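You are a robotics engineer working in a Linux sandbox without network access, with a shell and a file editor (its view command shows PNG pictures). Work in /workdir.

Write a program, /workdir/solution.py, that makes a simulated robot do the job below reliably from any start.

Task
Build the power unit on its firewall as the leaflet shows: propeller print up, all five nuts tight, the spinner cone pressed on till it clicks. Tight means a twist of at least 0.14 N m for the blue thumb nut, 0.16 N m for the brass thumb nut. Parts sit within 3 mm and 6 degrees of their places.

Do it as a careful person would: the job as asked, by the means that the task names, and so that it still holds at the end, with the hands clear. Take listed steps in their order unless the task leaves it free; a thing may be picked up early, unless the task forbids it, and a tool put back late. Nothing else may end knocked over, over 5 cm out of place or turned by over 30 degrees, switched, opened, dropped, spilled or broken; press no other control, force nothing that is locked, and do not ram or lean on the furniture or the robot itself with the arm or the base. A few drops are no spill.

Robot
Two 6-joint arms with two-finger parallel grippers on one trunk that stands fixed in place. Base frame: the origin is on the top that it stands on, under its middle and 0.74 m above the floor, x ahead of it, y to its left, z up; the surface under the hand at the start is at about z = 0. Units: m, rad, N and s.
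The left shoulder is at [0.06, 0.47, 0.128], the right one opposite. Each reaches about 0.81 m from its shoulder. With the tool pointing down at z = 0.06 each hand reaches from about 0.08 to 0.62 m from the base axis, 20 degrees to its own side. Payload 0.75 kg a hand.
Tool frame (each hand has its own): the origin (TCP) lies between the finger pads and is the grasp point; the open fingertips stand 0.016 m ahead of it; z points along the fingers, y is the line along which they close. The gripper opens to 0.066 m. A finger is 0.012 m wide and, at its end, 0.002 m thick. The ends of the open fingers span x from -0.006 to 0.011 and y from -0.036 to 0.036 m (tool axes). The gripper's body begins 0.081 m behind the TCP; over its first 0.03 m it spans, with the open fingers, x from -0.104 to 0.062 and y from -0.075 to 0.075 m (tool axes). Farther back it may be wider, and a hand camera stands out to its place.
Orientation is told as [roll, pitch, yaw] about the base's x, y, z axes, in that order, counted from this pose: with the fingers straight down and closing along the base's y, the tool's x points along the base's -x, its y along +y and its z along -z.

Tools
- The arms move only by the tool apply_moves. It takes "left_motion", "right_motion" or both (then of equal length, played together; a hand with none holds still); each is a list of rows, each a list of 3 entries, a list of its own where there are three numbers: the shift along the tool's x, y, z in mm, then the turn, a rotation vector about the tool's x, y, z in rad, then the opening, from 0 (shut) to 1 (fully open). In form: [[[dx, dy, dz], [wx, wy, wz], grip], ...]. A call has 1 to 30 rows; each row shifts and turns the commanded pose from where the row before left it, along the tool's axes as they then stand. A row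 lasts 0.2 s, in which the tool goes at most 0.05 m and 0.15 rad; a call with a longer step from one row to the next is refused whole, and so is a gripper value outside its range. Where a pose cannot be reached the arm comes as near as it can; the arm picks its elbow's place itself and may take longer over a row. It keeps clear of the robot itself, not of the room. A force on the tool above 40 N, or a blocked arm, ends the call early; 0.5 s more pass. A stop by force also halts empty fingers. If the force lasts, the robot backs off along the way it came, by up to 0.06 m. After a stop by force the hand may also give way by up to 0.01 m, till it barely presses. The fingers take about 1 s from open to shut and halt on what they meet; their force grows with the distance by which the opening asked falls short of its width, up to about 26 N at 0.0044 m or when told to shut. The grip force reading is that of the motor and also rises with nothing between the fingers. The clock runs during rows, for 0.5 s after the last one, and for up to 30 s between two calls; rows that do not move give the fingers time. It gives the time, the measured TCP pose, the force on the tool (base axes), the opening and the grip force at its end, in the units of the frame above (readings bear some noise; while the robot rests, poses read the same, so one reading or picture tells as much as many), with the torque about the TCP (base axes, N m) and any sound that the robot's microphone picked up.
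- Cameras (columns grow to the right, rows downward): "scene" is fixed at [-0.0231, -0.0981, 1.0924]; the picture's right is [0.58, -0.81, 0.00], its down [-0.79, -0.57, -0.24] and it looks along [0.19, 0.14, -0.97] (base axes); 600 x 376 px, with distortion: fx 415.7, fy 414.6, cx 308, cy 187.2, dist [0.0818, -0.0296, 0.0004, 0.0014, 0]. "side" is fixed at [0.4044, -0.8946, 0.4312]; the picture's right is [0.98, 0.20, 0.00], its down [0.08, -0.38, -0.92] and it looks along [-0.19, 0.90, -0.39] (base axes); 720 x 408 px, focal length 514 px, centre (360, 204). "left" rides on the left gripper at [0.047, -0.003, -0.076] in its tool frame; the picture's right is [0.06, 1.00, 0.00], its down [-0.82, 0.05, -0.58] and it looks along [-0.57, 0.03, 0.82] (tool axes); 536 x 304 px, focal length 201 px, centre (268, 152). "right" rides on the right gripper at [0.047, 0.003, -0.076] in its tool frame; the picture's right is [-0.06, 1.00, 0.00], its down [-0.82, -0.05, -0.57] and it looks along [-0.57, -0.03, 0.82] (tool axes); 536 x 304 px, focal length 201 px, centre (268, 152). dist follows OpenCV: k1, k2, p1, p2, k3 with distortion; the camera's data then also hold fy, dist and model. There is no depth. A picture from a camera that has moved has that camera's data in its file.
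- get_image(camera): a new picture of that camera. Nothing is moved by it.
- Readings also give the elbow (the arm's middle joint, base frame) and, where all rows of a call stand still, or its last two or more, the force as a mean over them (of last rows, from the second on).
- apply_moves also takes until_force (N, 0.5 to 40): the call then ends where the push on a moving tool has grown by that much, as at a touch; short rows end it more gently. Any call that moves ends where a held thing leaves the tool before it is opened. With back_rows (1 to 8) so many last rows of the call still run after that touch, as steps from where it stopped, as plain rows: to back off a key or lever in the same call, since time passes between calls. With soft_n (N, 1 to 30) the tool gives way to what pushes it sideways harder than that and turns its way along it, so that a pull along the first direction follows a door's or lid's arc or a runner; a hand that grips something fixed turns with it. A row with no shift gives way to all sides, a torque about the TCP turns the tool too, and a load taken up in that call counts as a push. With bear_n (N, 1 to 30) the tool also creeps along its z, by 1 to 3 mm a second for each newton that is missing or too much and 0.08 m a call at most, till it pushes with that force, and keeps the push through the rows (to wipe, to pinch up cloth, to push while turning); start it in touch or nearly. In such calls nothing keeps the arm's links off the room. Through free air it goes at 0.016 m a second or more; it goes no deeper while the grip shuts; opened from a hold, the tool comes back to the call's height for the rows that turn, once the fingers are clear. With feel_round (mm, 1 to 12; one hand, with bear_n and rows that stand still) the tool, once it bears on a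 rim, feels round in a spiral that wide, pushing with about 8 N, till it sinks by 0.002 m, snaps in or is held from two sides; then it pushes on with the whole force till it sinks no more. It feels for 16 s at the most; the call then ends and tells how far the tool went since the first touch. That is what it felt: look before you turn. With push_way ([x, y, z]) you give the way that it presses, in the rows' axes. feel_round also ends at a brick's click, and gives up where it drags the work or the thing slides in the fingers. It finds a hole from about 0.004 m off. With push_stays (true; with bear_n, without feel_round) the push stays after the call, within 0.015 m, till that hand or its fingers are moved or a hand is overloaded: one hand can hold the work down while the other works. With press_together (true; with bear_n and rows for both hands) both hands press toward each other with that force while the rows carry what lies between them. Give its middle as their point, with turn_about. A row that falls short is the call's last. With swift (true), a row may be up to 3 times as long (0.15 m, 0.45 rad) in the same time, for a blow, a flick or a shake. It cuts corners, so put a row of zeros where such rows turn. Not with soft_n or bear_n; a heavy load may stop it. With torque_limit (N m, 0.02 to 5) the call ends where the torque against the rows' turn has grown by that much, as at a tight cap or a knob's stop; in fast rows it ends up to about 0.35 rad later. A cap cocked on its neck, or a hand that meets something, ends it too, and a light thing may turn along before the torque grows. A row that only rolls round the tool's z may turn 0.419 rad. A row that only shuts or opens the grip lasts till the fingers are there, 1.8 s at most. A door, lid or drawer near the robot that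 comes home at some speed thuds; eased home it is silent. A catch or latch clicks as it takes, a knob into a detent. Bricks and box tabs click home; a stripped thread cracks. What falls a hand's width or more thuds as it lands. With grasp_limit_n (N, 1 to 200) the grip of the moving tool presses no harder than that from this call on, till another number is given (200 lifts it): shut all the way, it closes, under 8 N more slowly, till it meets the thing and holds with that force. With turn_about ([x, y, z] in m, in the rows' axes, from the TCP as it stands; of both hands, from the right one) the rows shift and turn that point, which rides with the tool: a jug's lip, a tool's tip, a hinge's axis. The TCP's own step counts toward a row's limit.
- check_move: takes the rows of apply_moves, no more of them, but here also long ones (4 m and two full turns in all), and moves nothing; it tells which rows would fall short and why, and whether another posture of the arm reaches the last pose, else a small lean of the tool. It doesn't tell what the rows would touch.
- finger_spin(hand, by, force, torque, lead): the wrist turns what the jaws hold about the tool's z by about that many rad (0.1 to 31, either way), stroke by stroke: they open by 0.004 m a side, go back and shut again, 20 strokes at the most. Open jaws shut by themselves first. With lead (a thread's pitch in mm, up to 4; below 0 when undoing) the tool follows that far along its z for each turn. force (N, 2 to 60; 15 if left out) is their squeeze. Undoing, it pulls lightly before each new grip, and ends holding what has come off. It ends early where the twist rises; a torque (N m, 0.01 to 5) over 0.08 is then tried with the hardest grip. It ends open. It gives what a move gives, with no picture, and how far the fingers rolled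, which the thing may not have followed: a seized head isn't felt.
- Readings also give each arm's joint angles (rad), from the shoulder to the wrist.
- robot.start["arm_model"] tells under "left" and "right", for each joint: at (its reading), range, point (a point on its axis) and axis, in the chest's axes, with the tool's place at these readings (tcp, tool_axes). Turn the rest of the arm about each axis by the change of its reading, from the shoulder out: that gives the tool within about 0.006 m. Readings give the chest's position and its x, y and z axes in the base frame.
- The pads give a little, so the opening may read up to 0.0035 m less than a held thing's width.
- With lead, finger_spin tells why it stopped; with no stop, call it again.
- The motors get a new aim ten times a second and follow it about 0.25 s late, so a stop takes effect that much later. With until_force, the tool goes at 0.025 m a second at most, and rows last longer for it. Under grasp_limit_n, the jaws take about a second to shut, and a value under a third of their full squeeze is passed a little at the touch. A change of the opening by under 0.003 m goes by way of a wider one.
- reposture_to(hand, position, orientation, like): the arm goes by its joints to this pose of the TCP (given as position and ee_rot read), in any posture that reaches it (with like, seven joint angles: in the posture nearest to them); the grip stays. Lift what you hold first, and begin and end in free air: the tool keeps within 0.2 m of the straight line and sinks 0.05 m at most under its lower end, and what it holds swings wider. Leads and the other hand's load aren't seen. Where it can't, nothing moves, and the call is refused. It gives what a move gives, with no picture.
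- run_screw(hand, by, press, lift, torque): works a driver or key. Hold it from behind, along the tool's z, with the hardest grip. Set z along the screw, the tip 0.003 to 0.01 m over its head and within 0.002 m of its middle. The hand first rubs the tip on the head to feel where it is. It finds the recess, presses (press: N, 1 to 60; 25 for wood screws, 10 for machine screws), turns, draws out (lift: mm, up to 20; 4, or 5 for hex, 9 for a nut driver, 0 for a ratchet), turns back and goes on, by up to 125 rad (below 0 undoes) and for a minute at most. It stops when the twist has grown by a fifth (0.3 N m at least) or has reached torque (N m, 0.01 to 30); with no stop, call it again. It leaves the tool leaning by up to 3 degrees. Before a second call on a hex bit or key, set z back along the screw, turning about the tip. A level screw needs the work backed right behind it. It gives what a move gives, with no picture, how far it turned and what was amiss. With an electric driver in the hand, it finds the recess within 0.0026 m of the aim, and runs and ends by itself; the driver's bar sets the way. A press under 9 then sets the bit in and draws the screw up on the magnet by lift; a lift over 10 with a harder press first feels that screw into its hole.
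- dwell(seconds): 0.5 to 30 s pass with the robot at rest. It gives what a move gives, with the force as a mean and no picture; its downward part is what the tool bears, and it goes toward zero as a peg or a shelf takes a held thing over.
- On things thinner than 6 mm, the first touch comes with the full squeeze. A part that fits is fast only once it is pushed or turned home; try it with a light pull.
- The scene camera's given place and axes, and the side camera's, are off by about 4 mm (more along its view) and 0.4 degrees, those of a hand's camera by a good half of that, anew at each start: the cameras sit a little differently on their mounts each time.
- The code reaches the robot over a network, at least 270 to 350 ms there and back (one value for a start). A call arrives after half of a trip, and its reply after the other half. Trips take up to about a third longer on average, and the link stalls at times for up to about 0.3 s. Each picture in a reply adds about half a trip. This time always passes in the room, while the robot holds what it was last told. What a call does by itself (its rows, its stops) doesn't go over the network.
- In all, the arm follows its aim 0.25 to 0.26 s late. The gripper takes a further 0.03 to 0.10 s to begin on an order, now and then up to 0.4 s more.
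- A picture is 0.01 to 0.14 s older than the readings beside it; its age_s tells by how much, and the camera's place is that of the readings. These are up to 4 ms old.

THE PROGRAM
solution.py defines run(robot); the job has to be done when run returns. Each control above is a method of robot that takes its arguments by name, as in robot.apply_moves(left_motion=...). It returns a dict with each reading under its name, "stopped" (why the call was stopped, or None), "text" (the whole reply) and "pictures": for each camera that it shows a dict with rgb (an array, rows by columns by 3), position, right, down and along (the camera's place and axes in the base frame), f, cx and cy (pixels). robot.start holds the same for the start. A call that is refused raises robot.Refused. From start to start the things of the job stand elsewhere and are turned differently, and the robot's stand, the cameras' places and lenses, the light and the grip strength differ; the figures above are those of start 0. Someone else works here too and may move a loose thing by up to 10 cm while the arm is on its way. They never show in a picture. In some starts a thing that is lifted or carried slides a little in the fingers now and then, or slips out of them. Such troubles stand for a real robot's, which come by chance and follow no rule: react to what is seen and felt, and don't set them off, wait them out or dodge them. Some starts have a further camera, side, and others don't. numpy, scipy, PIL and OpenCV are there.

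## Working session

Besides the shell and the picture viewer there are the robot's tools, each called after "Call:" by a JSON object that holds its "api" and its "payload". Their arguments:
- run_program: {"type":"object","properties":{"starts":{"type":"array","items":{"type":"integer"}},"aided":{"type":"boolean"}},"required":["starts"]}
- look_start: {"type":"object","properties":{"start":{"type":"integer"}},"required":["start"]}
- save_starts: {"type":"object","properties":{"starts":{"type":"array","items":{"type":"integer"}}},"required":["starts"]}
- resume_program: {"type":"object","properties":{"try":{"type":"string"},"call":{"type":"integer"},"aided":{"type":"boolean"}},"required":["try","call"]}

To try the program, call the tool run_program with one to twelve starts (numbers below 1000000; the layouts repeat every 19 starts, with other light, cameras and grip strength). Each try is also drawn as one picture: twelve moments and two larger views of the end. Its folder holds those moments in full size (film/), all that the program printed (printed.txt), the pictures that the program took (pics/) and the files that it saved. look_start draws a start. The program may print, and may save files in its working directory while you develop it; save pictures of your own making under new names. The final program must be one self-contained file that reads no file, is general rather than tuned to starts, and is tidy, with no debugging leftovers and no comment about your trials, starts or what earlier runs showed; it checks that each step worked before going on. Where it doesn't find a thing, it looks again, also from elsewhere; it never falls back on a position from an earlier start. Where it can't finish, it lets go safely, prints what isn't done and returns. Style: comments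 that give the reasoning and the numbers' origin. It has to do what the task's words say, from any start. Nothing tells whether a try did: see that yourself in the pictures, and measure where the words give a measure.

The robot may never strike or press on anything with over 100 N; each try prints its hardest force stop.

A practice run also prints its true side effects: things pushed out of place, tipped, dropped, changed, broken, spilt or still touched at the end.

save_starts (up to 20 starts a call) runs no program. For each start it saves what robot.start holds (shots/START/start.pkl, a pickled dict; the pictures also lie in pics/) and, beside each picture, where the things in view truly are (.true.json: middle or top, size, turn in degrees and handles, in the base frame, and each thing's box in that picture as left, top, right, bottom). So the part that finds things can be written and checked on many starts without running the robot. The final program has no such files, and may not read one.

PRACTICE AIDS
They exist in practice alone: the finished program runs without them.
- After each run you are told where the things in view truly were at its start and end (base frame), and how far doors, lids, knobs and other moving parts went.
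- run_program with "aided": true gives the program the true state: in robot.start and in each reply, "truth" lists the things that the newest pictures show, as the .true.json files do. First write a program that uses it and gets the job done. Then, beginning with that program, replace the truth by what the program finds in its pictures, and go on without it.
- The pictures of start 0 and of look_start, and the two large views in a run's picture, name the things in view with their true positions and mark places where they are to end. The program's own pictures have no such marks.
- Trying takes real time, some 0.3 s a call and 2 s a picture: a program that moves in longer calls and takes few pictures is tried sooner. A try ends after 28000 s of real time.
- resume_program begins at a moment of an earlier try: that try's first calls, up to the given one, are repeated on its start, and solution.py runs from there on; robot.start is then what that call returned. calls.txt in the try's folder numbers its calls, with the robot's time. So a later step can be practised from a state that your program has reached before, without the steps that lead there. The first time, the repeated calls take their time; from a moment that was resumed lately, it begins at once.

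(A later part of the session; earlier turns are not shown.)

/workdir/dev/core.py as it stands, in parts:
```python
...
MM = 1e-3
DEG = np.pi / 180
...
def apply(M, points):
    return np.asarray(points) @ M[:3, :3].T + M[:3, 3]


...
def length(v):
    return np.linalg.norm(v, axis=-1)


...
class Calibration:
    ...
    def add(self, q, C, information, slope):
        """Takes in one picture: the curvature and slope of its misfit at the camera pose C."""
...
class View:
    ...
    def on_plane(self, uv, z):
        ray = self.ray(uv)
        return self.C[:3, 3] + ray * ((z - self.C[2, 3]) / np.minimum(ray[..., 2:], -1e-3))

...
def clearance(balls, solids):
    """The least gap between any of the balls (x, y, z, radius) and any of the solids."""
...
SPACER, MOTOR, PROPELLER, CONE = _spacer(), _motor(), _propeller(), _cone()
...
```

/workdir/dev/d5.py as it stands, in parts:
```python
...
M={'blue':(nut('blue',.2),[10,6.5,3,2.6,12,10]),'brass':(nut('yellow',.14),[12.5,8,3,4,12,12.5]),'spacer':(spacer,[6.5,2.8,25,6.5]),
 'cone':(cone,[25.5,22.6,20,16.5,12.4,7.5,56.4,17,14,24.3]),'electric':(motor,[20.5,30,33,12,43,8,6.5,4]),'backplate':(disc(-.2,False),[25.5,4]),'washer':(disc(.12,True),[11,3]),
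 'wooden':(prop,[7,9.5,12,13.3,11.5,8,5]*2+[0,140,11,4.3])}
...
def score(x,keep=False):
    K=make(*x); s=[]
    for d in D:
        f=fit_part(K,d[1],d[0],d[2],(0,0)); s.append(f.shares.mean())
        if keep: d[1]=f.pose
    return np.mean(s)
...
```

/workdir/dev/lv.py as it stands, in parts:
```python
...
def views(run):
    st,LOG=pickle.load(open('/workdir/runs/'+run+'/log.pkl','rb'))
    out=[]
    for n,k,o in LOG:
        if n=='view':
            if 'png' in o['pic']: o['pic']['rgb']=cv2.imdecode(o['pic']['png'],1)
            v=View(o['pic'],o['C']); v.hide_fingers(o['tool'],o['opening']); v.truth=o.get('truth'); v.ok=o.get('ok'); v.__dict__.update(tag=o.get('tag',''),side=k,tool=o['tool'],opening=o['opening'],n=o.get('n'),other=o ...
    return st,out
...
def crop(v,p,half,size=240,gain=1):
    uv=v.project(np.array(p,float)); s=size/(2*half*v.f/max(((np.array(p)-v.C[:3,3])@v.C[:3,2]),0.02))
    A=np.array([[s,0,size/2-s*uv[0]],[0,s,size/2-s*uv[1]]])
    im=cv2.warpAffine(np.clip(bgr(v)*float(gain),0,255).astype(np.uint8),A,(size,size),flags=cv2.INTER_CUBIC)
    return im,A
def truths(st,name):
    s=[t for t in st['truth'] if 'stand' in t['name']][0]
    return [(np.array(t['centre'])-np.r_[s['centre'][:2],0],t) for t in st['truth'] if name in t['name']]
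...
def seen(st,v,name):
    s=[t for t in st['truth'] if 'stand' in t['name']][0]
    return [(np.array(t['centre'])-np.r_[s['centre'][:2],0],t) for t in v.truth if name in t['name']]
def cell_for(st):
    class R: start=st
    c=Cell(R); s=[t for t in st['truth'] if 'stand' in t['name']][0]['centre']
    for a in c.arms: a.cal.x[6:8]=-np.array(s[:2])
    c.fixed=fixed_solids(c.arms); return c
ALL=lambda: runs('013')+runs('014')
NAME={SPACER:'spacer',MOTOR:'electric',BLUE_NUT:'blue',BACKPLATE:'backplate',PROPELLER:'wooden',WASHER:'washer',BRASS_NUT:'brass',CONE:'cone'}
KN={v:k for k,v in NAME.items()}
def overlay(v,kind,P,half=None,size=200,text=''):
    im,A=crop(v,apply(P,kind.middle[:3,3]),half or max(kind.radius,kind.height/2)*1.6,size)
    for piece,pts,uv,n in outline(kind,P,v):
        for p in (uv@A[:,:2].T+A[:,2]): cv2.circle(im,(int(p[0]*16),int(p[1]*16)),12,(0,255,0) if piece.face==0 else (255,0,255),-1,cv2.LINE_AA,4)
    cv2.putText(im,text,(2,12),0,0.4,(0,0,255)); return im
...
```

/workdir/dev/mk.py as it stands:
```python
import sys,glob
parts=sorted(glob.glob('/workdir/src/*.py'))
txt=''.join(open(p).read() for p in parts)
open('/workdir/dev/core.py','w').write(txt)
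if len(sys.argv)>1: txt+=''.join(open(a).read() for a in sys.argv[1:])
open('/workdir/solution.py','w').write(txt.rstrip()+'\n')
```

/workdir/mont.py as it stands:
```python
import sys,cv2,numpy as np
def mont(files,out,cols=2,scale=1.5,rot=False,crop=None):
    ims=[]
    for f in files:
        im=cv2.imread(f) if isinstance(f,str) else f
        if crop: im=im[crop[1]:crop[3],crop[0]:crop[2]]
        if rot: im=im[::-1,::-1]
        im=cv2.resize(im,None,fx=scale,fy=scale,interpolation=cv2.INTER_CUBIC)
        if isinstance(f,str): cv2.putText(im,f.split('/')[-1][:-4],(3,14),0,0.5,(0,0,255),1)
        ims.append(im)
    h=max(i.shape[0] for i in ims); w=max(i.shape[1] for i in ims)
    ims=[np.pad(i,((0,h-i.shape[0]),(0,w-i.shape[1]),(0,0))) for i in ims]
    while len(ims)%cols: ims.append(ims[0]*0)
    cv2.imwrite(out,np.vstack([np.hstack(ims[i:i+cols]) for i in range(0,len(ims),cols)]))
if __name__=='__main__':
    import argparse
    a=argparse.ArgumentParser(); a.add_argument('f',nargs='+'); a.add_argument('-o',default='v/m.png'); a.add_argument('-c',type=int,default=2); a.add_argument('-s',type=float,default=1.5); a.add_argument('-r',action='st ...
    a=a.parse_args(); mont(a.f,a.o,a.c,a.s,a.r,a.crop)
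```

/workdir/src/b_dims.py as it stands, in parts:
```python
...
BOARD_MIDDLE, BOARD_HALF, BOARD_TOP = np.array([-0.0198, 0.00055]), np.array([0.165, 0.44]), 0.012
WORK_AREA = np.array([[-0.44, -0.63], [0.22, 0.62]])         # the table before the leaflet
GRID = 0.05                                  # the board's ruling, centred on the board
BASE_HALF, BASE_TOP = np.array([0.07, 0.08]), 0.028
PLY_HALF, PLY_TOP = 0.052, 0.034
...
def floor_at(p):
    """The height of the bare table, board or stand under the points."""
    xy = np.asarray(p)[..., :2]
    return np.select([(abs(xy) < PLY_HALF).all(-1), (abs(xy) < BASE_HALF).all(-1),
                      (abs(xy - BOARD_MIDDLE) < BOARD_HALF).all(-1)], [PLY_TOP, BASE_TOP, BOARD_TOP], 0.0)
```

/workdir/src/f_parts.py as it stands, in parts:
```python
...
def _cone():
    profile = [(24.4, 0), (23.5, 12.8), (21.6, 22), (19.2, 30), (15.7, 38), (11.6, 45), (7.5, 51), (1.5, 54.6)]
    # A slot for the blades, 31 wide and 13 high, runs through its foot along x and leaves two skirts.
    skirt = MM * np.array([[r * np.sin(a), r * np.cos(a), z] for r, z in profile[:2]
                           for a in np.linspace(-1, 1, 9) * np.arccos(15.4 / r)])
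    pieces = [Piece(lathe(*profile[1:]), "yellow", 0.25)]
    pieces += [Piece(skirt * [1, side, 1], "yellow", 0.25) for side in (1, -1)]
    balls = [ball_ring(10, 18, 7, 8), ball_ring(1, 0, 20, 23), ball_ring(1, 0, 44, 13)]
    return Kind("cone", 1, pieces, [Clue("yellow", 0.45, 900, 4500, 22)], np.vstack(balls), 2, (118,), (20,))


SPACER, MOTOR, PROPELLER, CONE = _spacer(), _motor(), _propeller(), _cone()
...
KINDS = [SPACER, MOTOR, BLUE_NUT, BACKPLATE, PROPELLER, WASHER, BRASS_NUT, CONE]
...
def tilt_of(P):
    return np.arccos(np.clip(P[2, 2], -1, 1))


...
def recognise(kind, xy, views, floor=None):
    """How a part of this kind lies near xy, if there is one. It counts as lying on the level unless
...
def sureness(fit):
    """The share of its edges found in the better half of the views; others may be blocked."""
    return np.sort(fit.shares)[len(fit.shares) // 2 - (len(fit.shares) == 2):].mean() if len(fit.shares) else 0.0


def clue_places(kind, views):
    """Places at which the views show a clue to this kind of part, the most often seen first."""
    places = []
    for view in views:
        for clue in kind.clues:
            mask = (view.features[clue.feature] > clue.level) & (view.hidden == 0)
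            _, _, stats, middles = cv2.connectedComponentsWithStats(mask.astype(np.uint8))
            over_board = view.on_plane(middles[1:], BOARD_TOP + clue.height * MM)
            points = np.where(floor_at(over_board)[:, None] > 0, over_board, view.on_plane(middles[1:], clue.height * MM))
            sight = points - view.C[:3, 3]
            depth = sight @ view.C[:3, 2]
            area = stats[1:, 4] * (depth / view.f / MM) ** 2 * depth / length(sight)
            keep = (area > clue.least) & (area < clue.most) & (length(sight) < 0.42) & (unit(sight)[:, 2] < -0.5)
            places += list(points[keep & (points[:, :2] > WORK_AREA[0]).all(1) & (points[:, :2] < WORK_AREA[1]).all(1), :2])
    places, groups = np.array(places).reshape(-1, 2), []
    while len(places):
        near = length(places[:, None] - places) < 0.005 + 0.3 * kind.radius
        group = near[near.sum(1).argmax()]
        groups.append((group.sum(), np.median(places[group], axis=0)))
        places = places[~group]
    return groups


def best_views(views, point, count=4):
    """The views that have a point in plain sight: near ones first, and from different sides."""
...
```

View /workdir/v/m1.png

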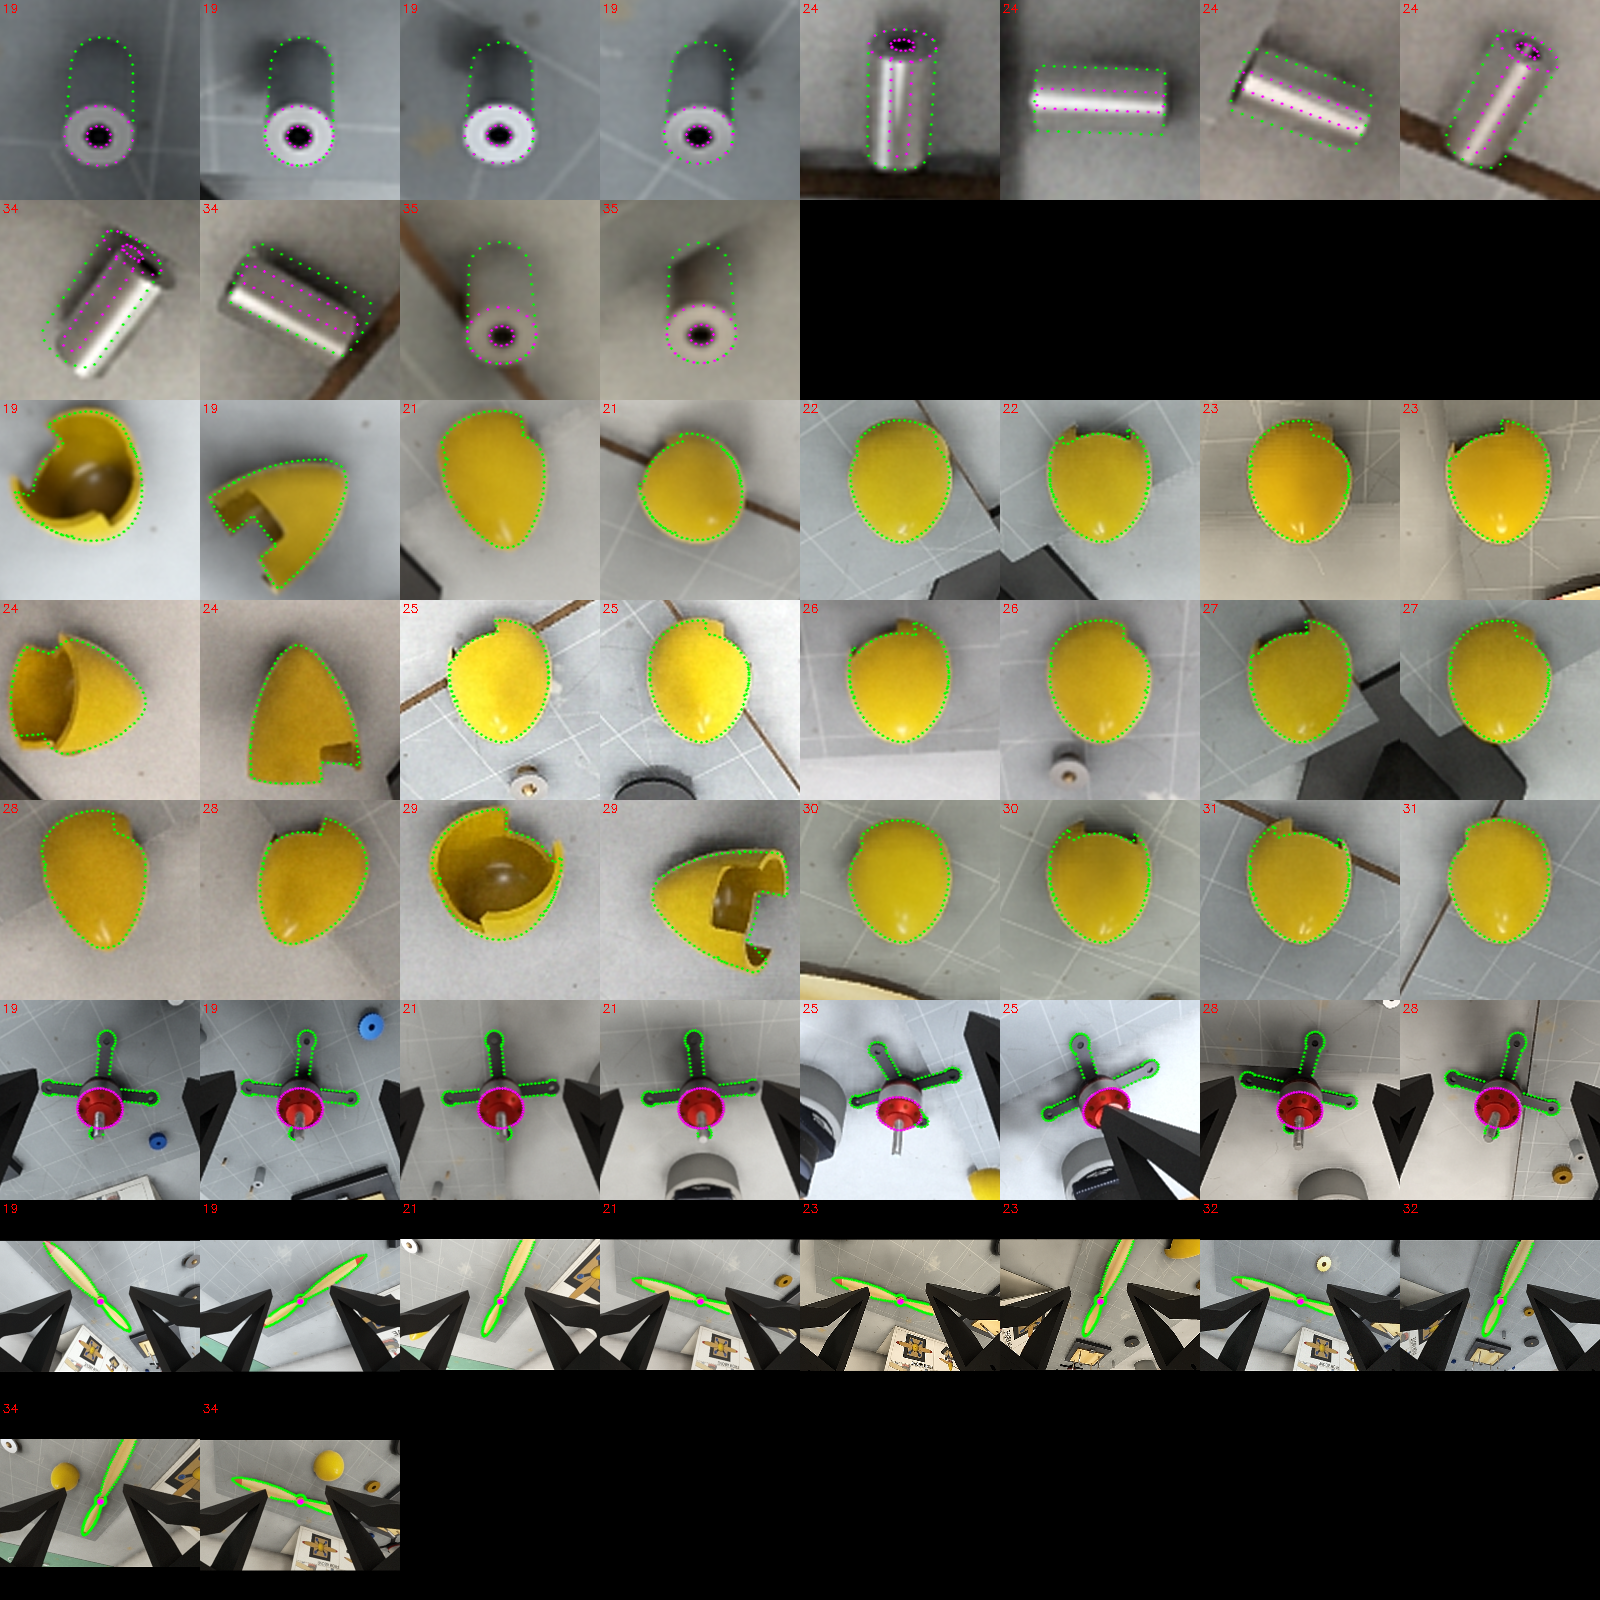

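```bash
cd /workdir; sed -i 's/^GRID = 0.05    /GRID = 0.0501  /' src/b_dims.py; grep -n GRID src/b_dims.py
sed -i 's/np.arccos(15.4 \/ r)/np.arccos(12 \/ r)/; s/31 wide and 13 high/24 wide and 13 high/' src/f_parts.py
python3 - <<'E'
s=open('src/f_parts.py').read()
s=s.replace('''            over_board = view.on_plane(middles[1:], BOARD_TOP + clue.height * MM)
            points = np.where(floor_at(over_board)[:, None] > 0, over_board, view.on_plane(middles[1:], clue.height * MM))
''','''            points = view.on_plane(middles[1:], clue.height * MM)
            for floor in (BOARD_TOP, BASE_TOP, PLY_TOP):
                higher = view.on_plane(middles[1:], floor + clue.height * MM)
                points = np.where(floor_at(higher)[:, None] >= floor, higher, points)
''')
open('src/f_parts.py','w').write(s)
E
python3 dev/mk.py; sed -i "s/\[25.5,22.6,20,16.5,12.4,7.5,56.4,17,14,24.3\]/[24.4,21.6,19.2,15.7,11.6,7.5,54.6,12,12.8,23.5]/; s/None,lying=([0-9,]*)/None/; s/fit_part(K,d\[1\],d\[0\],d\[2\],(0,0))/fit_part(K,d[1],d[2],d[0],(0,0))/" dev/d5.py
cat > dev/d6.py <<'E'
from lv import *
import time
kind=KN[sys.argv[1]]; ims=[]
for r in ALL():
    st,V=views(r); c=cell_for(st); V=[v for v in V if v.tag.startswith(('survey','cal'))]; t0=time.process_time()
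    G=clue_places(kind,V); T=truths(st,NAME[kind]); T2=sum([seen(st,v,NAME[kind]) for v in V],[]); out=[]; got=set()
    others=[(p,max(t['size'][:2])/2 if k is not PROPELLER else 0.02) for k in KINDS if k is not kind for p,t in truths(st,NAME[k])]
    robot=c.fixed[-7:].copy(); robot[:,7]=0
    G=[(n,xy) for n,xy in G if clearance(np.array([[*xy,0.015,0]]),robot)>0 and min(length(p[:2]-xy)-r for p,r in others)>0]
    for n,xy in G[:int(sys.argv[2])]:
        vs=best_views(V,np.r_[xy,floor_at(xy)+kind.height/2]); f=recognise(kind,xy,vs); m=apply(f.pose,[0,0,kind.height/2])
        e,(p,t)=min(((length(p-m),(p,t)) for p,t in T+T2),key=lambda a:a[0]); ok=e<0.006
        out.append(('%d:%.2f'%(n,sureness(f)))+('*' if ok else '')+('(%d/%d)'%(tilt_of(f.pose)/DEG,t['tilt']) if ok and max(t['tilt'],tilt_of(f.pose)/DEG)>3 else ''))
        if ok: got.add(tuple(p))
        elif sureness(f)>0.55 and vs: ims.append(overlay(vs[0],kind,f.pose,text=r[-2:]+' %.2f'%sureness(f)))
    print(r[-2:],len(G),'got %d'%len(got),' '.join(out),'%.1fs'%(time.process_time()-t0))
if ims: mont(ims[:24],'v/f_%s.png'%sys.argv[1],8,1.0)
E
(timeout 250 python3 dev/d5.py cone | tail -1; timeout 200 python3 dev/d6.py blue 7; timeout 200 python3 dev/d6.py brass 4) > v/o1.txt 2>&1 &
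(timeout 280 python3 dev/d6.py spacer 14; timeout 100 python3 dev/d6.py cone 2;timeout 150 python3 dev/d6.py electric 2) > v/o2.txt 2>&1; wait; cat v/o1.txt v/o2.txt
```

```text
9:GRID = 0.0501                                # the board's ruling, centred on the board
cone [24.4 21.6 18.6 15.3 11.2  6.7 53.8 12.  12.  23.5] 0.845
19 6 got 4 10:0.90* 8:0.91* 8:0.83*(89/90) 6:0.86* 1:0.04 1:0.05 3.4s
21 4 got 4 13:0.94* 10:0.89* 9:0.86* 9:0.82* 2.5s
22 4 got 4 15:0.93* 9:0.92* 8:0.92* 8:0.86* 2.3s
23 6 got 4 8:0.86* 7:0.89* 5:0.86*(48/48) 2:0.90* 1:0.38 1:0.49 3.6s
24 4 got 4 15:0.90* 11:0.84* 9:0.88* 9:0.85* 2.7s
25 7 got 4 10:0.90* 8:0.90* 5:0.92* 4:0.83*(47/48) 1:0.08 1:0.04 1:0.72*(102/48) 3.7s
26 4 got 4 12:0.93* 10:0.89* 8:0.95* 6:0.88* 2.1s
27 4 got 4 13:0.93* 9:0.93* 9:0.93* 8:0.93* 2.1s
28 4 got 4 13:0.95* 10:0.95* 9:0.94* 5:0.94* 2.2s
29 4 got 4 11:0.86* 9:0.78*(89/90) 8:0.92* 5:0.91* 2.5s
30 4 got 4 12:0.89* 8:0.87* 8:0.90* 6:0.91* 2.2s
31 4 got 4 11:0.95* 8:0.83*(179/180) 7:0.94* 7:0.92* 2.3s
20 4 got 4 13:0.92* 11:0.93* 10:0.93* 5:0.93* 2.4s
32 5 got 4 11:0.88* 10:0.87*(48/48) 7:0.86* 4:0.60*(168/31) 1:0.42 2.9s
33 4 got 4 15:0.92* 13:0.92* 7:0.93* 6:0.91* 2.5s
34 4 got 4 10:0.93* 9:0.90* 8:0.93* 8:0.93* 2.3s
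35 4 got 4 11:0.86* 11:0.86* 7:0.91* 6:0.82* 2.4s
36 4 got 4 12:0.92* 10:0.92* 10:0.84* 9:0.95* 2.3s
37 4 got 4 11:0.91* 11:0.94* 7:0.93* 6:0.87* 2.1s
19 33 got 1 8:0.76* 6:0.29 5:0.10 4:0.16 2.3s
21 34 got 1 14:0.72* 7:0.27 5:0.09 5:0.16 2.2s
22 33 got 1 9:0.84* 6:0.28 5:0.19 5:0.15 2.2s
23 26 got 1 8:0.93* 2:0.34 2:0.24 2:0.15 2.2s
24 36 got 1 7:0.80* 6:0.36 4:0.19 3:0.04 2.1s
25 34 got 1 9:0.91* 5:0.14 5:0.14 5:0.34 2.1s
26 34 got 1 16:0.79* 7:0.17 6:0.12 6:0.39 2.1s
27 30 got 1 13:0.88* 7:0.23 6:0.18 3:0.16 2.2s
28 31 got 1 17:0.91* 2:0.40 2:0.34 1:0.09 2.2s
29 31 got 1 7:0.34 7:0.24 5:0.90* 4:0.36 2.0s
30 37 got 1 11:0.82* 7:0.41 5:0.30 4:0.13 2.2s
31 31 got 1 11:0.90* 2:0.39 1:0.30 1:0.39 2.0s
20 35 got 1 7:0.23 6:0.88* 4:0.33 3:0.33 2.4s
32 31 got 1 11:0.88* 6:0.16 4:0.34 4:0.10 2.2s
33 34 got 1 15:0.80* 6:0.14 5:0.16 5:0.44 2.2s
34 36 got 1 14:0.86* 3:0.20 2:0.17 2:0.24 2.2s
35 20 got 1 10:0.73* 3:0.34 2:0.29 1:0.23 2.1s
36 19 got 1 13:0.79* 2:0.22 2:0.16 2:0.30 2.1s
37 26 got 1 10:0.87* 2:0.26 2:0.30 2:0.39 2.3s
19 333 got 4 16:0.93* 15:0.39 12:0.86* 12:0.91* 12:0.33 10:0.36 9:0.35 9:0.86* 8:0.33 8:0.34 8:0.38 7:0.25 7:0.32 7:0.35 3.3s
21 368 got 4 17:0.30 15:0.85* 12:0.39 12:0.93* 11:0.87* 8:0.36 8:0.34 8:0.42 7:0.69* 7:0.34 7:0.24 7:0.39 7:0.31 7:0.32 3.4s
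22 410 got 4 16:0.92* 15:0.50 13:0.90* 12:0.89* 12:0.41 10:0.36 9:0.83* 9:0.33 8:0.46 8:0.28 8:0.25 8:0.31 7:0.31 7:0.25 4.6s
23 392 got 4 17:0.88* 14:0.33 13:0.91* 13:0.89* 13:0.52 12:0.33 11:0.32 11:0.34 8:0.31 8:0.36 8:0.35 7:0.45 7:0.83* 7:0.32 4.4s
24 359 got 3 24:0.42 17:0.82* 14:0.40 12:0.33 9:0.78* 9:0.42 8:0.67*(89/90) 7:0.35 7:0.24 6:0.30 6:0.34 6:0.35 6:0.27 6:0.31 3.5s
25 418 got 4 17:0.28 16:0.91* 15:0.47 12:0.88* 11:0.38 11:0.87* 11:0.29 10:0.46 9:0.36 9:0.36 8:0.30 8:0.23 7:0.37 6:0.84* 4.7s
26 372 got 4 25:0.34 16:0.84* 16:0.82* 13:0.30 12:0.88* 12:0.34 10:0.30 9:0.76* 9:0.32 8:0.28 7:0.39 6:0.18 6:0.27 6:0.38 3.8s
27 378 got 4 20:0.92* 16:0.91* 16:0.49 13:0.35 13:0.87* 12:0.36 10:0.29 10:0.93* 10:0.30 10:0.35 9:0.36 8:0.41 8:0.40 8:0.36 4.2s
28 429 got 4 23:0.37 18:0.88* 16:0.51 15:0.85* 12:0.42 12:0.73* 12:0.37 10:0.63* 9:0.33 9:0.33 7:0.37 7:0.44 7:0.31 6:0.22 4.6s
29 391 got 4 19:0.39 17:0.32 14:0.34 12:0.87* 11:0.41 11:0.36 10:0.88* 10:0.38 10:0.34 10:0.93* 8:0.81* 8:0.25 8:0.31 8:0.43 3.6s
30 375 got 4 19:0.49 17:0.39 14:0.87* 13:0.92* 12:0.90* 12:0.42 11:0.39 10:0.83* 9:0.33 8:0.31 8:0.24 7:0.35 7:0.33 6:0.29 3.5s
31 386 got 4 20:0.37 18:0.94* 17:0.87* 13:0.92* 12:0.42 12:0.30 11:0.76* 11:0.32 10:0.44 9:0.42 9:0.41 8:0.33 7:0.24 7:0.36 4.0s
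20 337 got 4 26:0.36 22:0.90* 14:0.83* 14:0.39 13:0.33 11:0.90* 11:0.41 11:0.31 8:0.29 8:0.40 8:0.36 7:0.27 7:0.26 6:0.79* 3.7s
32 307 got 4 24:0.45 17:0.88* 15:0.84* 11:0.83* 11:0.47 8:0.27 7:0.33 7:0.32 7:0.34 7:0.31 6:0.33 6:0.24 6:0.27 5:0.71* 3.0s
33 329 got 4 20:0.32 20:0.38 16:0.72* 16:0.86* 16:0.90* 14:0.91* 12:0.29 10:0.39 9:0.26 8:0.33 7:0.40 7:0.36 6:0.30 5:0.22 3.4s
34 328 got 3 19:0.38 15:0.37 13:0.90* 11:0.66*(89/90) 10:0.46 10:0.36 10:0.26 10:0.32 9:0.35 9:0.30 9:0.35 9:0.88* 6:0.41 6:0.20 3.5s
35 354 got 4 17:0.48 13:0.46 12:0.81* 11:0.88* 11:0.38 10:0.30 9:0.85* 9:0.26 8:0.38 8:0.35 7:0.75* 6:0.36 6:0.32 6:0.26 3.7s
36 321 got 4 25:0.36 18:0.92* 13:0.86* 13:0.84* 11:0.40 10:0.33 9:0.65* 9:0.41 8:0.32 8:0.27 7:0.28 7:0.41 7:0.30 6:0.42 3.5s
37 381 got 4 24:0.34 16:0.44 15:0.83* 13:0.93* 12:0.87* 10:0.77* 10:0.30 10:0.41 8:0.35 8:0.31 8:0.37 7:0.24 7:0.33 6:0.36 3.8s
19 1 got 1 4:0.71*(119/118) 1.1s
21 1 got 1 5:0.88*(19/18) 1.4s
22 1 got 1 5:0.85* 1.0s
23 1 got 1 6:0.96* 0.9s
24 1 got 1 6:0.79*(116/118) 1.0s
25 3 got 1 8:0.78* 1:0.81* 1.8s
26 1 got 1 9:0.87* 0.9s
27 1 got 1 6:0.88* 0.9s
28 1 got 1 6:0.89*(17/18) 1.0s
29 1 got 1 4:0.76*(118/118) 1.0s
30 1 got 1 7:0.86* 1.1s
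31 1 got 1 6:0.93* 1.0s
20 1 got 1 7:0.80* 1.0s
32 1 got 1 8:0.78*(119/119) 1.0s
33 1 got 1 4:0.84* 1.0s
34 1 got 1 13:0.89* 1.0s
35 1 got 1 2:0.75*(118/116) 0.6s
36 1 got 1 7:0.89* 0.9s
37 1 got 1 7:0.94* 1.0s
19 2 got 1 12:0.88* 1:0.08 3.7s
21 1 got 1 9:0.86* 2.0s
22 1 got 1 13:0.87* 2.0s
23 1 got 1 13:0.86* 2.0s
24 1 got 1 16:0.88* 1.9s
25 2 got 2 6:0.91*(7/7) 2:0.46*(9/9) 3.6s
26 1 got 1 8:0.93* 1.9s
27 1 got 1 9:0.89* 2.2s
28 1 got 1 8:0.91*(8/8) 1.9s
29 1 got 1 9:0.89* 1.8s
30 1 got 1 6:0.88* 1.7s
31 1 got 1 7:0.90* 1.8s
20 1 got 1 9:0.91* 1.9s
32 1 got 1 6:0.83* 1.9s
33 1 got 1 15:0.83* 1.9s
34 1 got 1 10:0.89* 1.9s
35 1 got 1 10:0.87* 2.0s
36 1 got 1 7:0.90* 2.0s
37 1 got 1 12:0.86* 1.9s
```

```bash
cd /workdir; cat > dev/d7.py <<'E'
from lv import *
ims=[]
for r,p in (('013_start24',[0.06,0.46,0.006]),('014_start34',[-0.193,0.263,0.02])):
    st,V=views(r); V=[v for v in V if v.tag.startswith(('survey','cal'))]; p=np.array(p)
    vs=best_views(V,p,8); ims+=[crop(v,p,0.04,150)[0] for v in vs]+[np.zeros((150,150,3),np.uint8)]*(8-len(vs))
    print([round(float(length(v.C[:3,3]-p)),2) for v in vs])
    G=clue_places(SPACER,V); print([(i,n,xy) for i,(n,xy) in enumerate(G) if length(xy-p[:2])<0.012])
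    for n,xy in G[:16]:
        q=np.r_[xy,floor_at(xy)+0.02]; vs=best_views(V,q,1)
        if vs: im=crop(vs[0],q,0.03,150)[0]; cv2.putText(im,'%d %.2f %.2f'%(n,*xy),(2,12),0,0.4,(0,0,255)); ims.append(im)
mont(ims,'v/m.png',8,1.0)
E
timeout 200 python3 dev/d7.py
```

```text
[0.26, 0.28, 0.28, 0.32]
[(40, np.int64(4), array([0.06, 0.46]))]
[0.23, 0.23, 0.28, 0.29, 0.36, 0.33]
[(19, np.int64(9), array([-0.19,  0.26])), (290, np.int64(1), array([-0.19,  0.27])), (306, np.int64(1), array([-0.19,  0.26]))]
```

View /workdir/v/m.png

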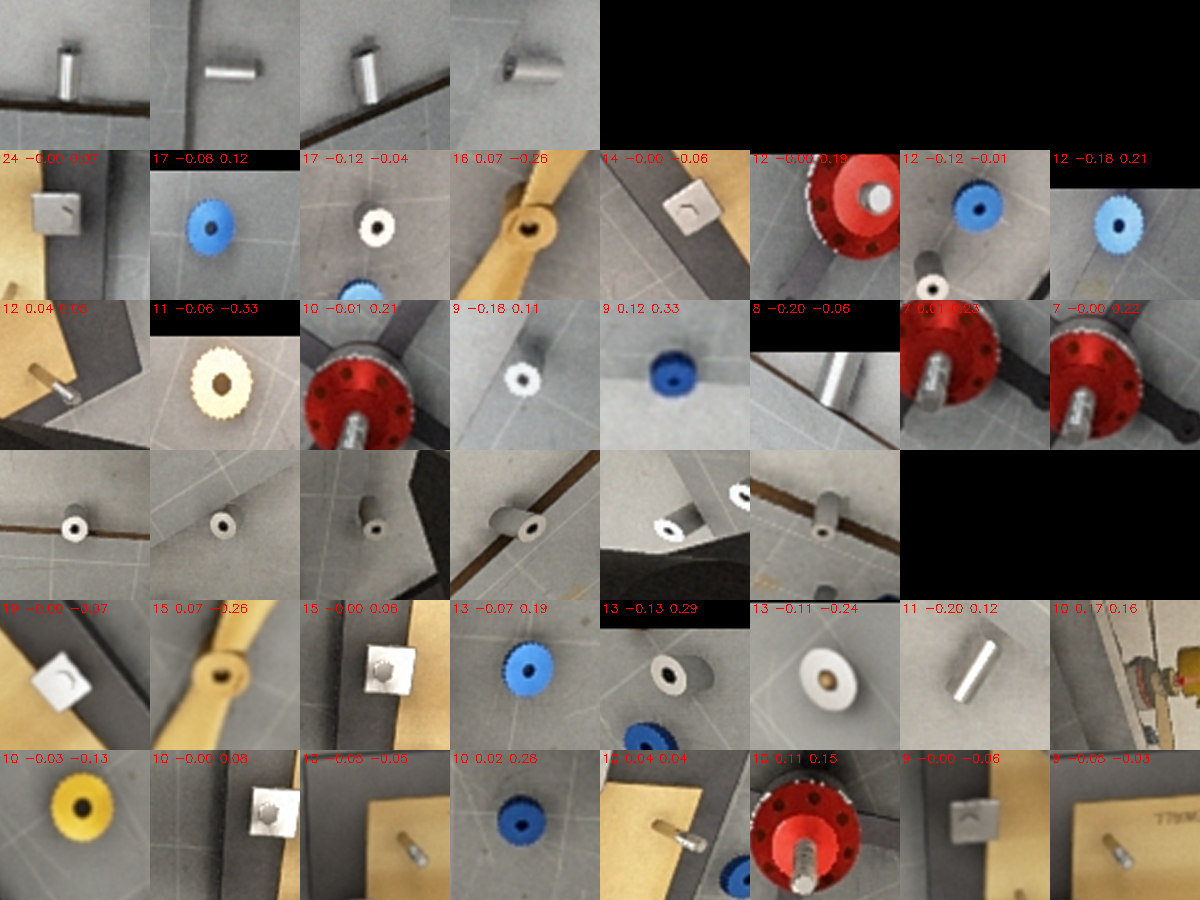

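```bash
cd /workdir; grep -n -E "start|turn|regrip|tighten" runs/010_start8/out.txt | cut -c1-150 | sed -n '1,19p;40,62p'; grep -E "perr" runs/010_start8/out.txt | cut -c1-110 | sed -n '1,7p;25,31p;49,66p'; grep -E "perr|snap" runs/012_start8/out.txt | cut -c1-150 | tail -14
```

```text
151:163     start tip [ 0.3  0.7 71.5] want z 72.0 roll 0.05 tw 0.030 F [ 2.2 -3.3 15.5] open 0.0182 t: 299.9
154:165     turn tip [ 1.8 -1.4 71.1] want z 71.7 roll 2.79 tw -0.000 F [ 3.6 -6.3  3.8] open 0.0182 t: 303.7
158:171     turn tip [ 0.  -0.2 70.8] want z 70.9 roll 2.78 tw -0.018 F [ 1.6 -1.3 -0.4] open 0.0182 t: 315.4
160:176     turn tip [ 0.1 -0.2 71. ] want z 70.2 roll 2.78 tw -0.024 F [-2.1  5.8  1.2] open 0.0182 t: 326.8
164:182     turn tip [-0.  -0.2 70.7] want z 69.5 roll 2.78 tw -0.031 F [ 3.  -3.2  0.7] open 0.0182 t: 338.9
166:187     turn tip [ 0.1  0.1 70. ] want z 68.8 roll 2.78 tw -0.077 F [-0.6  1.8 -0.3] open 0.0179 t: 350.3
170:193     turn tip [-0.1  0.2 68.1] want z 68.1 roll 2.79 tw -0.035 F [-3.6  5.4 -0.6] open 0.0182 t: 362.6
172:198     turn tip [ 0.4 -0.4 68.2] want z 67.4 roll 2.79 tw -0.041 F [-1.   1.9  0.2] open 0.0179 t: 373.6
176:204     turn tip [-0.4 -0.1 68.8] want z 67.1 roll -0.87 tw 0.143 F [ 0.9 -3.3  1.8] open 0.0179 t: 383.9 | stopped in row 7 (left hand): the torq
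179:209     regrip tip [ 0.  -0.3 69.6] want z 67.1 roll -0.90 tw -0.045 F [ 0.44 -1.87 -0.16] open 0.0179 t: 389.2
180:210     tighten tip [-0.2 -0.2 69.5] want z 67.1 roll -0.86 tw -0.212 F [ 3.4 -6.2  3.9] open 0.0179 t: 390.7
181:211     tighten tip [-0.3 -0.  69.5] want z 67.1 roll -0.79 tw -0.161 F [-0.3  0.2 -0.4] open 0.0182 t: 392.1
182:212     tighten tip [-0.1 -0.1 69.6] want z 67.1 roll -0.74 tw -0.206 F [-0.1 -2.1  0.1] open 0.0182 t: 393.6
183:213     tighten tip [-0.2 -0.1 69.6] want z 67.1 roll -0.69 tw -0.235 F [ 0.  -1.4  0. ] open 0.0182 t: 395.1
184:214     tighten tip [-0.2  0.  69.6] want z 67.1 roll -0.63 tw -0.286 F [-2.2  4.5 -0.9] open 0.0182 t: 396.5
185:215     tighten tip [-0.4  0.3 69.6] want z 67.1 roll -0.48 tw -0.298 F [-1.5  2.5  0.4] open 0.0182 t: 398.6
186:216     tighten tip [-1.1  0.8 69.7] want z 67.1 roll -0.33 tw -0.294 F [-6.8 10.2 -0.2] open 0.0182 t: 400.7
187:217     tighten tip [-1.6  2.2 69.7] want z 67.1 roll -0.17 tw -0.258 F [-4.7  7.5  1.4] open 0.0179 t: 402.8
208:240     start tip [ 0.4 -1.3 72.8] want z 72.0 roll 0.06 tw 0.001 F [ 6.3 -8.1 -0.1] open 0.0182 t: 438.8
342:403     turn tip [ -0.1   0.5 130.7] want z 131.7 roll 2.79 tw -0.058 F [3.2 4.3 0. ] open 0.0234 t: 734.5
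346:409     turn tip [ -0.3   0.6 129.2] want z 130.6 roll 2.79 tw -0.065 F [ 5.9 10.1  2.3] open 0.0234 t: 746.8
348:414     turn tip [ -0.2   0.4 128.5] want z 129.5 roll 2.78 tw -0.061 F [ 2.   3.6 -0.4] open 0.023 t: 757.9
352:420     turn tip [ -0.1   0.4 126.7] want z 128.4 roll 2.79 tw -0.057 F [ -8.  -12.8  -7.4] open 0.023 t: 770.0
354:425     turn tip [ -0.2   0.6 124.2] want z 127.3 roll 2.79 tw -0.018 F [ 6.6 11.1  3.6] open 0.023 t: 781.1
358:431     turn tip [  0.5  -0.1 125.2] want z 127.0 roll -1.42 tw 0.238 F [-2.4 -5.   0.4] open 0.023 t: 790.9 | stopped in row 6 (right hand): the 
361:436     regrip tip [ -0.2   1.1 127.9] want z 127.0 roll -0.91 tw -0.042 F [-1.04 -1.57 -2.61] open 0.023 t: 796.5
362:437     tighten tip [ -0.3   1.2 127.6] want z 127.0 roll -0.86 tw -0.169 F [ 1.   1.1 -0.8] open 0.023 t: 798.0
363:438     tighten tip [ -0.3   1.3 127.7] want z 127.0 roll -0.80 tw -0.313 F [7.2 9.9 0.8] open 0.023 t: 799.6
364:439     tighten tip [ -0.4   1.3 127.7] want z 127.0 roll -0.74 tw -0.314 F [ 5.6  6.5 -1.3] open 0.023 t: 801.0
365:440     tighten tip [ -0.3   1.3 127.8] want z 127.0 roll -0.69 tw -0.315 F [ 5.2  5.8 -1.5] open 0.023 t: 802.5
366:441     tighten tip [ -0.    0.6 128. ] want z 127.0 roll -0.63 tw -0.272 F [ 8.7 15.   5.2] open 0.023 t: 804.0
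367:442     tighten tip [ -0.1   0.3 128.1] want z 127.0 roll -0.47 tw -0.171 F [-2.2 -3.9 -3. ] open 0.023 t: 806.0
368:443     tighten tip [ -0.3   0.1 128.4] want z 127.0 roll -0.33 tw -0.374 F [-3.4 -6.6 -4. ] open 0.023 t: 808.1
369:444     tighten tip [ -1.2  -1.7 128.5] want z 127.0 roll -0.17 tw -0.230 F [-2.1 -4.9 -0.1] open 0.023 t: 810.4
31    perr g1 [ 0.7 -1.2  0.1] tilt [-0.4  0. ] F [-0.3 -0.6  3.9] 
32    perr g2 [ 1.2 -0.1  0.2] tilt [-0.5  0.1] F [-0.3 -0.4  4.9] 
39    perr z0.007 [-0.1  1.3 -3.1] tilt [0.7 0.1] F [  8.5 -12.2   1.9] 
40    perr z0.003 [ 0.2  0.7 -2.1] tilt [ 0.6 -0.1] F [  7.8 -11.6   2.1] 
42    perr z0.067 [-0.2 -0.4  2.8] tilt [ 0.2 -0.3] F [  7.3 -10.    1.8] 
43    perr z0.035 [ 0.1 -0.7  5.7] tilt [-0.6 -0.8] F [ 2.8 -3.8  3.1] 
45    perr felt [ 0.7 -0.9 -2. ] tilt [-1.4 -1.2] F [0.02 2.13 6.04] 
111    perr z0.035 [-0.3 -0.8 10.3] tilt [-0.4 -0.2] F [ 2.2 -6.   3.7] 
113    perr felt [ 0.1 -1.  -0.9] tilt [-0.7 -0.4] F [-0.28  1.71  5.58] stopped in row 3 (left hand): it sank
125    perr g1 [ 1.8 -2.1  1.4] tilt [-1.9 -1.6] F [ 1.3 -1.1  3.8] 
126    perr g2 [-0.7 -1.   0.3] tilt [-1.9 -1.6] F [ 1.5 -0.8  3.8] 
133    perr z0.007 [ 0.5  0.4 -1.4] tilt [ 0.2 -0.1] F [ 10.2 -18.    1. ] 
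134    perr z0.003 [0.2 0.1 1.1] tilt [-0.1 -0.2] F [  7.8 -12.4  -0.5] 
136    perr z0.067 [ 0.5 -0.5  7.8] tilt [-0.6 -0.5] F [  8.  -14.5   3.7] 
320    perr felt [ -0.3  -0.4 -26.4] tilt [ 0.3 -0.3] F [ 6.44 11.14  4.55] stopped in row 3 (right hand): it 
321    perr z0.105 [-0.3  0.3  1.4] tilt [ 0.3 -0.3] F [ -8.7 -15.5  -6.3] 
331    perr g1 [-0.6  0.7  2. ] tilt [ 0.7 -0. ] F [ 1.7 -0.1  3.2] 
332    perr g2 [0.2 0.8 2.7] tilt [ 0.7 -0. ] F [0.7 0.1 3.8] 
339    perr z0.007 [-0.3 -0.5 -2.1] tilt [-0.4 -0.3] F [ 9.4 15.8  5.2] 
340    perr z0.003 [-0.1 -0.6 -0.6] tilt [-0.4 -0.3] F [10.1 16.3  4.6] 
342    perr z0.129 [-0.4 -0.9 -1. ] tilt [-0.4 -0.3] F [10.1 15.9  3.7] 
343    perr z0.107 [ 0.9 -0.5  0.9] tilt [-0.4 -0.3] F [ 9.  14.   3.2] 
353    perr g1 [0.8 0.8 2.5] tilt [ 0.4 -0.2] F [1.  1.6 4.4] 
354    perr g2 [1.  0.7 0.9] tilt [ 0.4 -0.3] F [1.1 0.4 3.3] 
361    perr z0.007 [-0.6  0.4 -0.9] tilt [-0.3  0.2] F [ 9.9 16.7  3.5] 
362    perr z0.003 [-0.   1.   0.3] tilt [-0.1 -0. ] F [ 9.7 15.5  4.3] 
364    perr z0.129 [-0.  -0.2  5.6] tilt [ 0.4 -0.3] F [4.8 7.7 2.8] 
366    perr felt [ -0.3   1.  -10.1] tilt [ 0.1 -0.7] F [-0.85 -2.5   5.87] 
367    perr z0.121 [0.5 1.9 3. ] tilt [-0.7 -0. ] F [-14.1 -28.1 -11.2] 
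377    perr g1 [-1.   3.5  2. ] tilt [ 1.6 -0.3] F [1.  0.7 3.8] 
378    perr g2 [0.  3.5 2.4] tilt [ 1.6 -0.2] F [1.6 0.7 3.2] 
385    perr z0.007 [0.2 0.7 2. ] tilt [ 0.2 -0.3] F [ 7.7 13.   3.7] 
644    perr g2 [-0.1 -0.3  1.3] tilt [ 0.2 -0. ] F [2.2 0.8 3.7] 
651    perr z0.007 [ 0.  -0.2 -4.2] tilt [-0.7  0. ] F [ 9.2 13.   2.6] 
652    perr z0.003 [-0.3 -0.3 -4.1] tilt [-0.7  0. ] F [ 8.9 12.   2.4] 
654    perr z0.128 [-0.   0.3 -3.3] tilt [-0.7 -0.1] F [ 7.9 11.7  2.7] 
656    perr z0.122 [0.4 1.  0. ] tilt [-0.4 -0.3] F [6.6 9.3 2.7] 
658    perr z0.118 [0.4 0.5 0.5] tilt [-0.4 -0.3] F [3.1 4.9 1. ] 
660    perr z0.114 [ 0.3 -0.  -0.5] tilt [-0.4 -0.3] F [6.9 9.9 2.7] 
662    perr z0.111 [0.5 0.4 1.2] tilt [-0.3 -0.4] F [5.9 9.1 3.3] 
664    perr z0.108 [-0.1  0.   1.5] tilt [-0.2 -0.4] F [5.7 9.3 1.3] 
666    perr z0.105 [-0.1 -0.   1.6] tilt [ 0.  -0.4] F [ 5.9 10.2  5.4] 
t: 992.5 | heard: snap 0.0474
668    perr z0.102 [-0.1 -0.   4.6] tilt [ 0.5 -0.7] F [5.5 8.9 8.8] 
670    perr z0.099 [-0.1  0.6  7.7] tilt [ 1.4 -1.2] F [ 4.1  6.8 13.6] 
672    perr z0.096 [-0.1  1.4 10.9] tilt [ 2.3 -1.7] F [ 2.8  3.6 17.2] 
```

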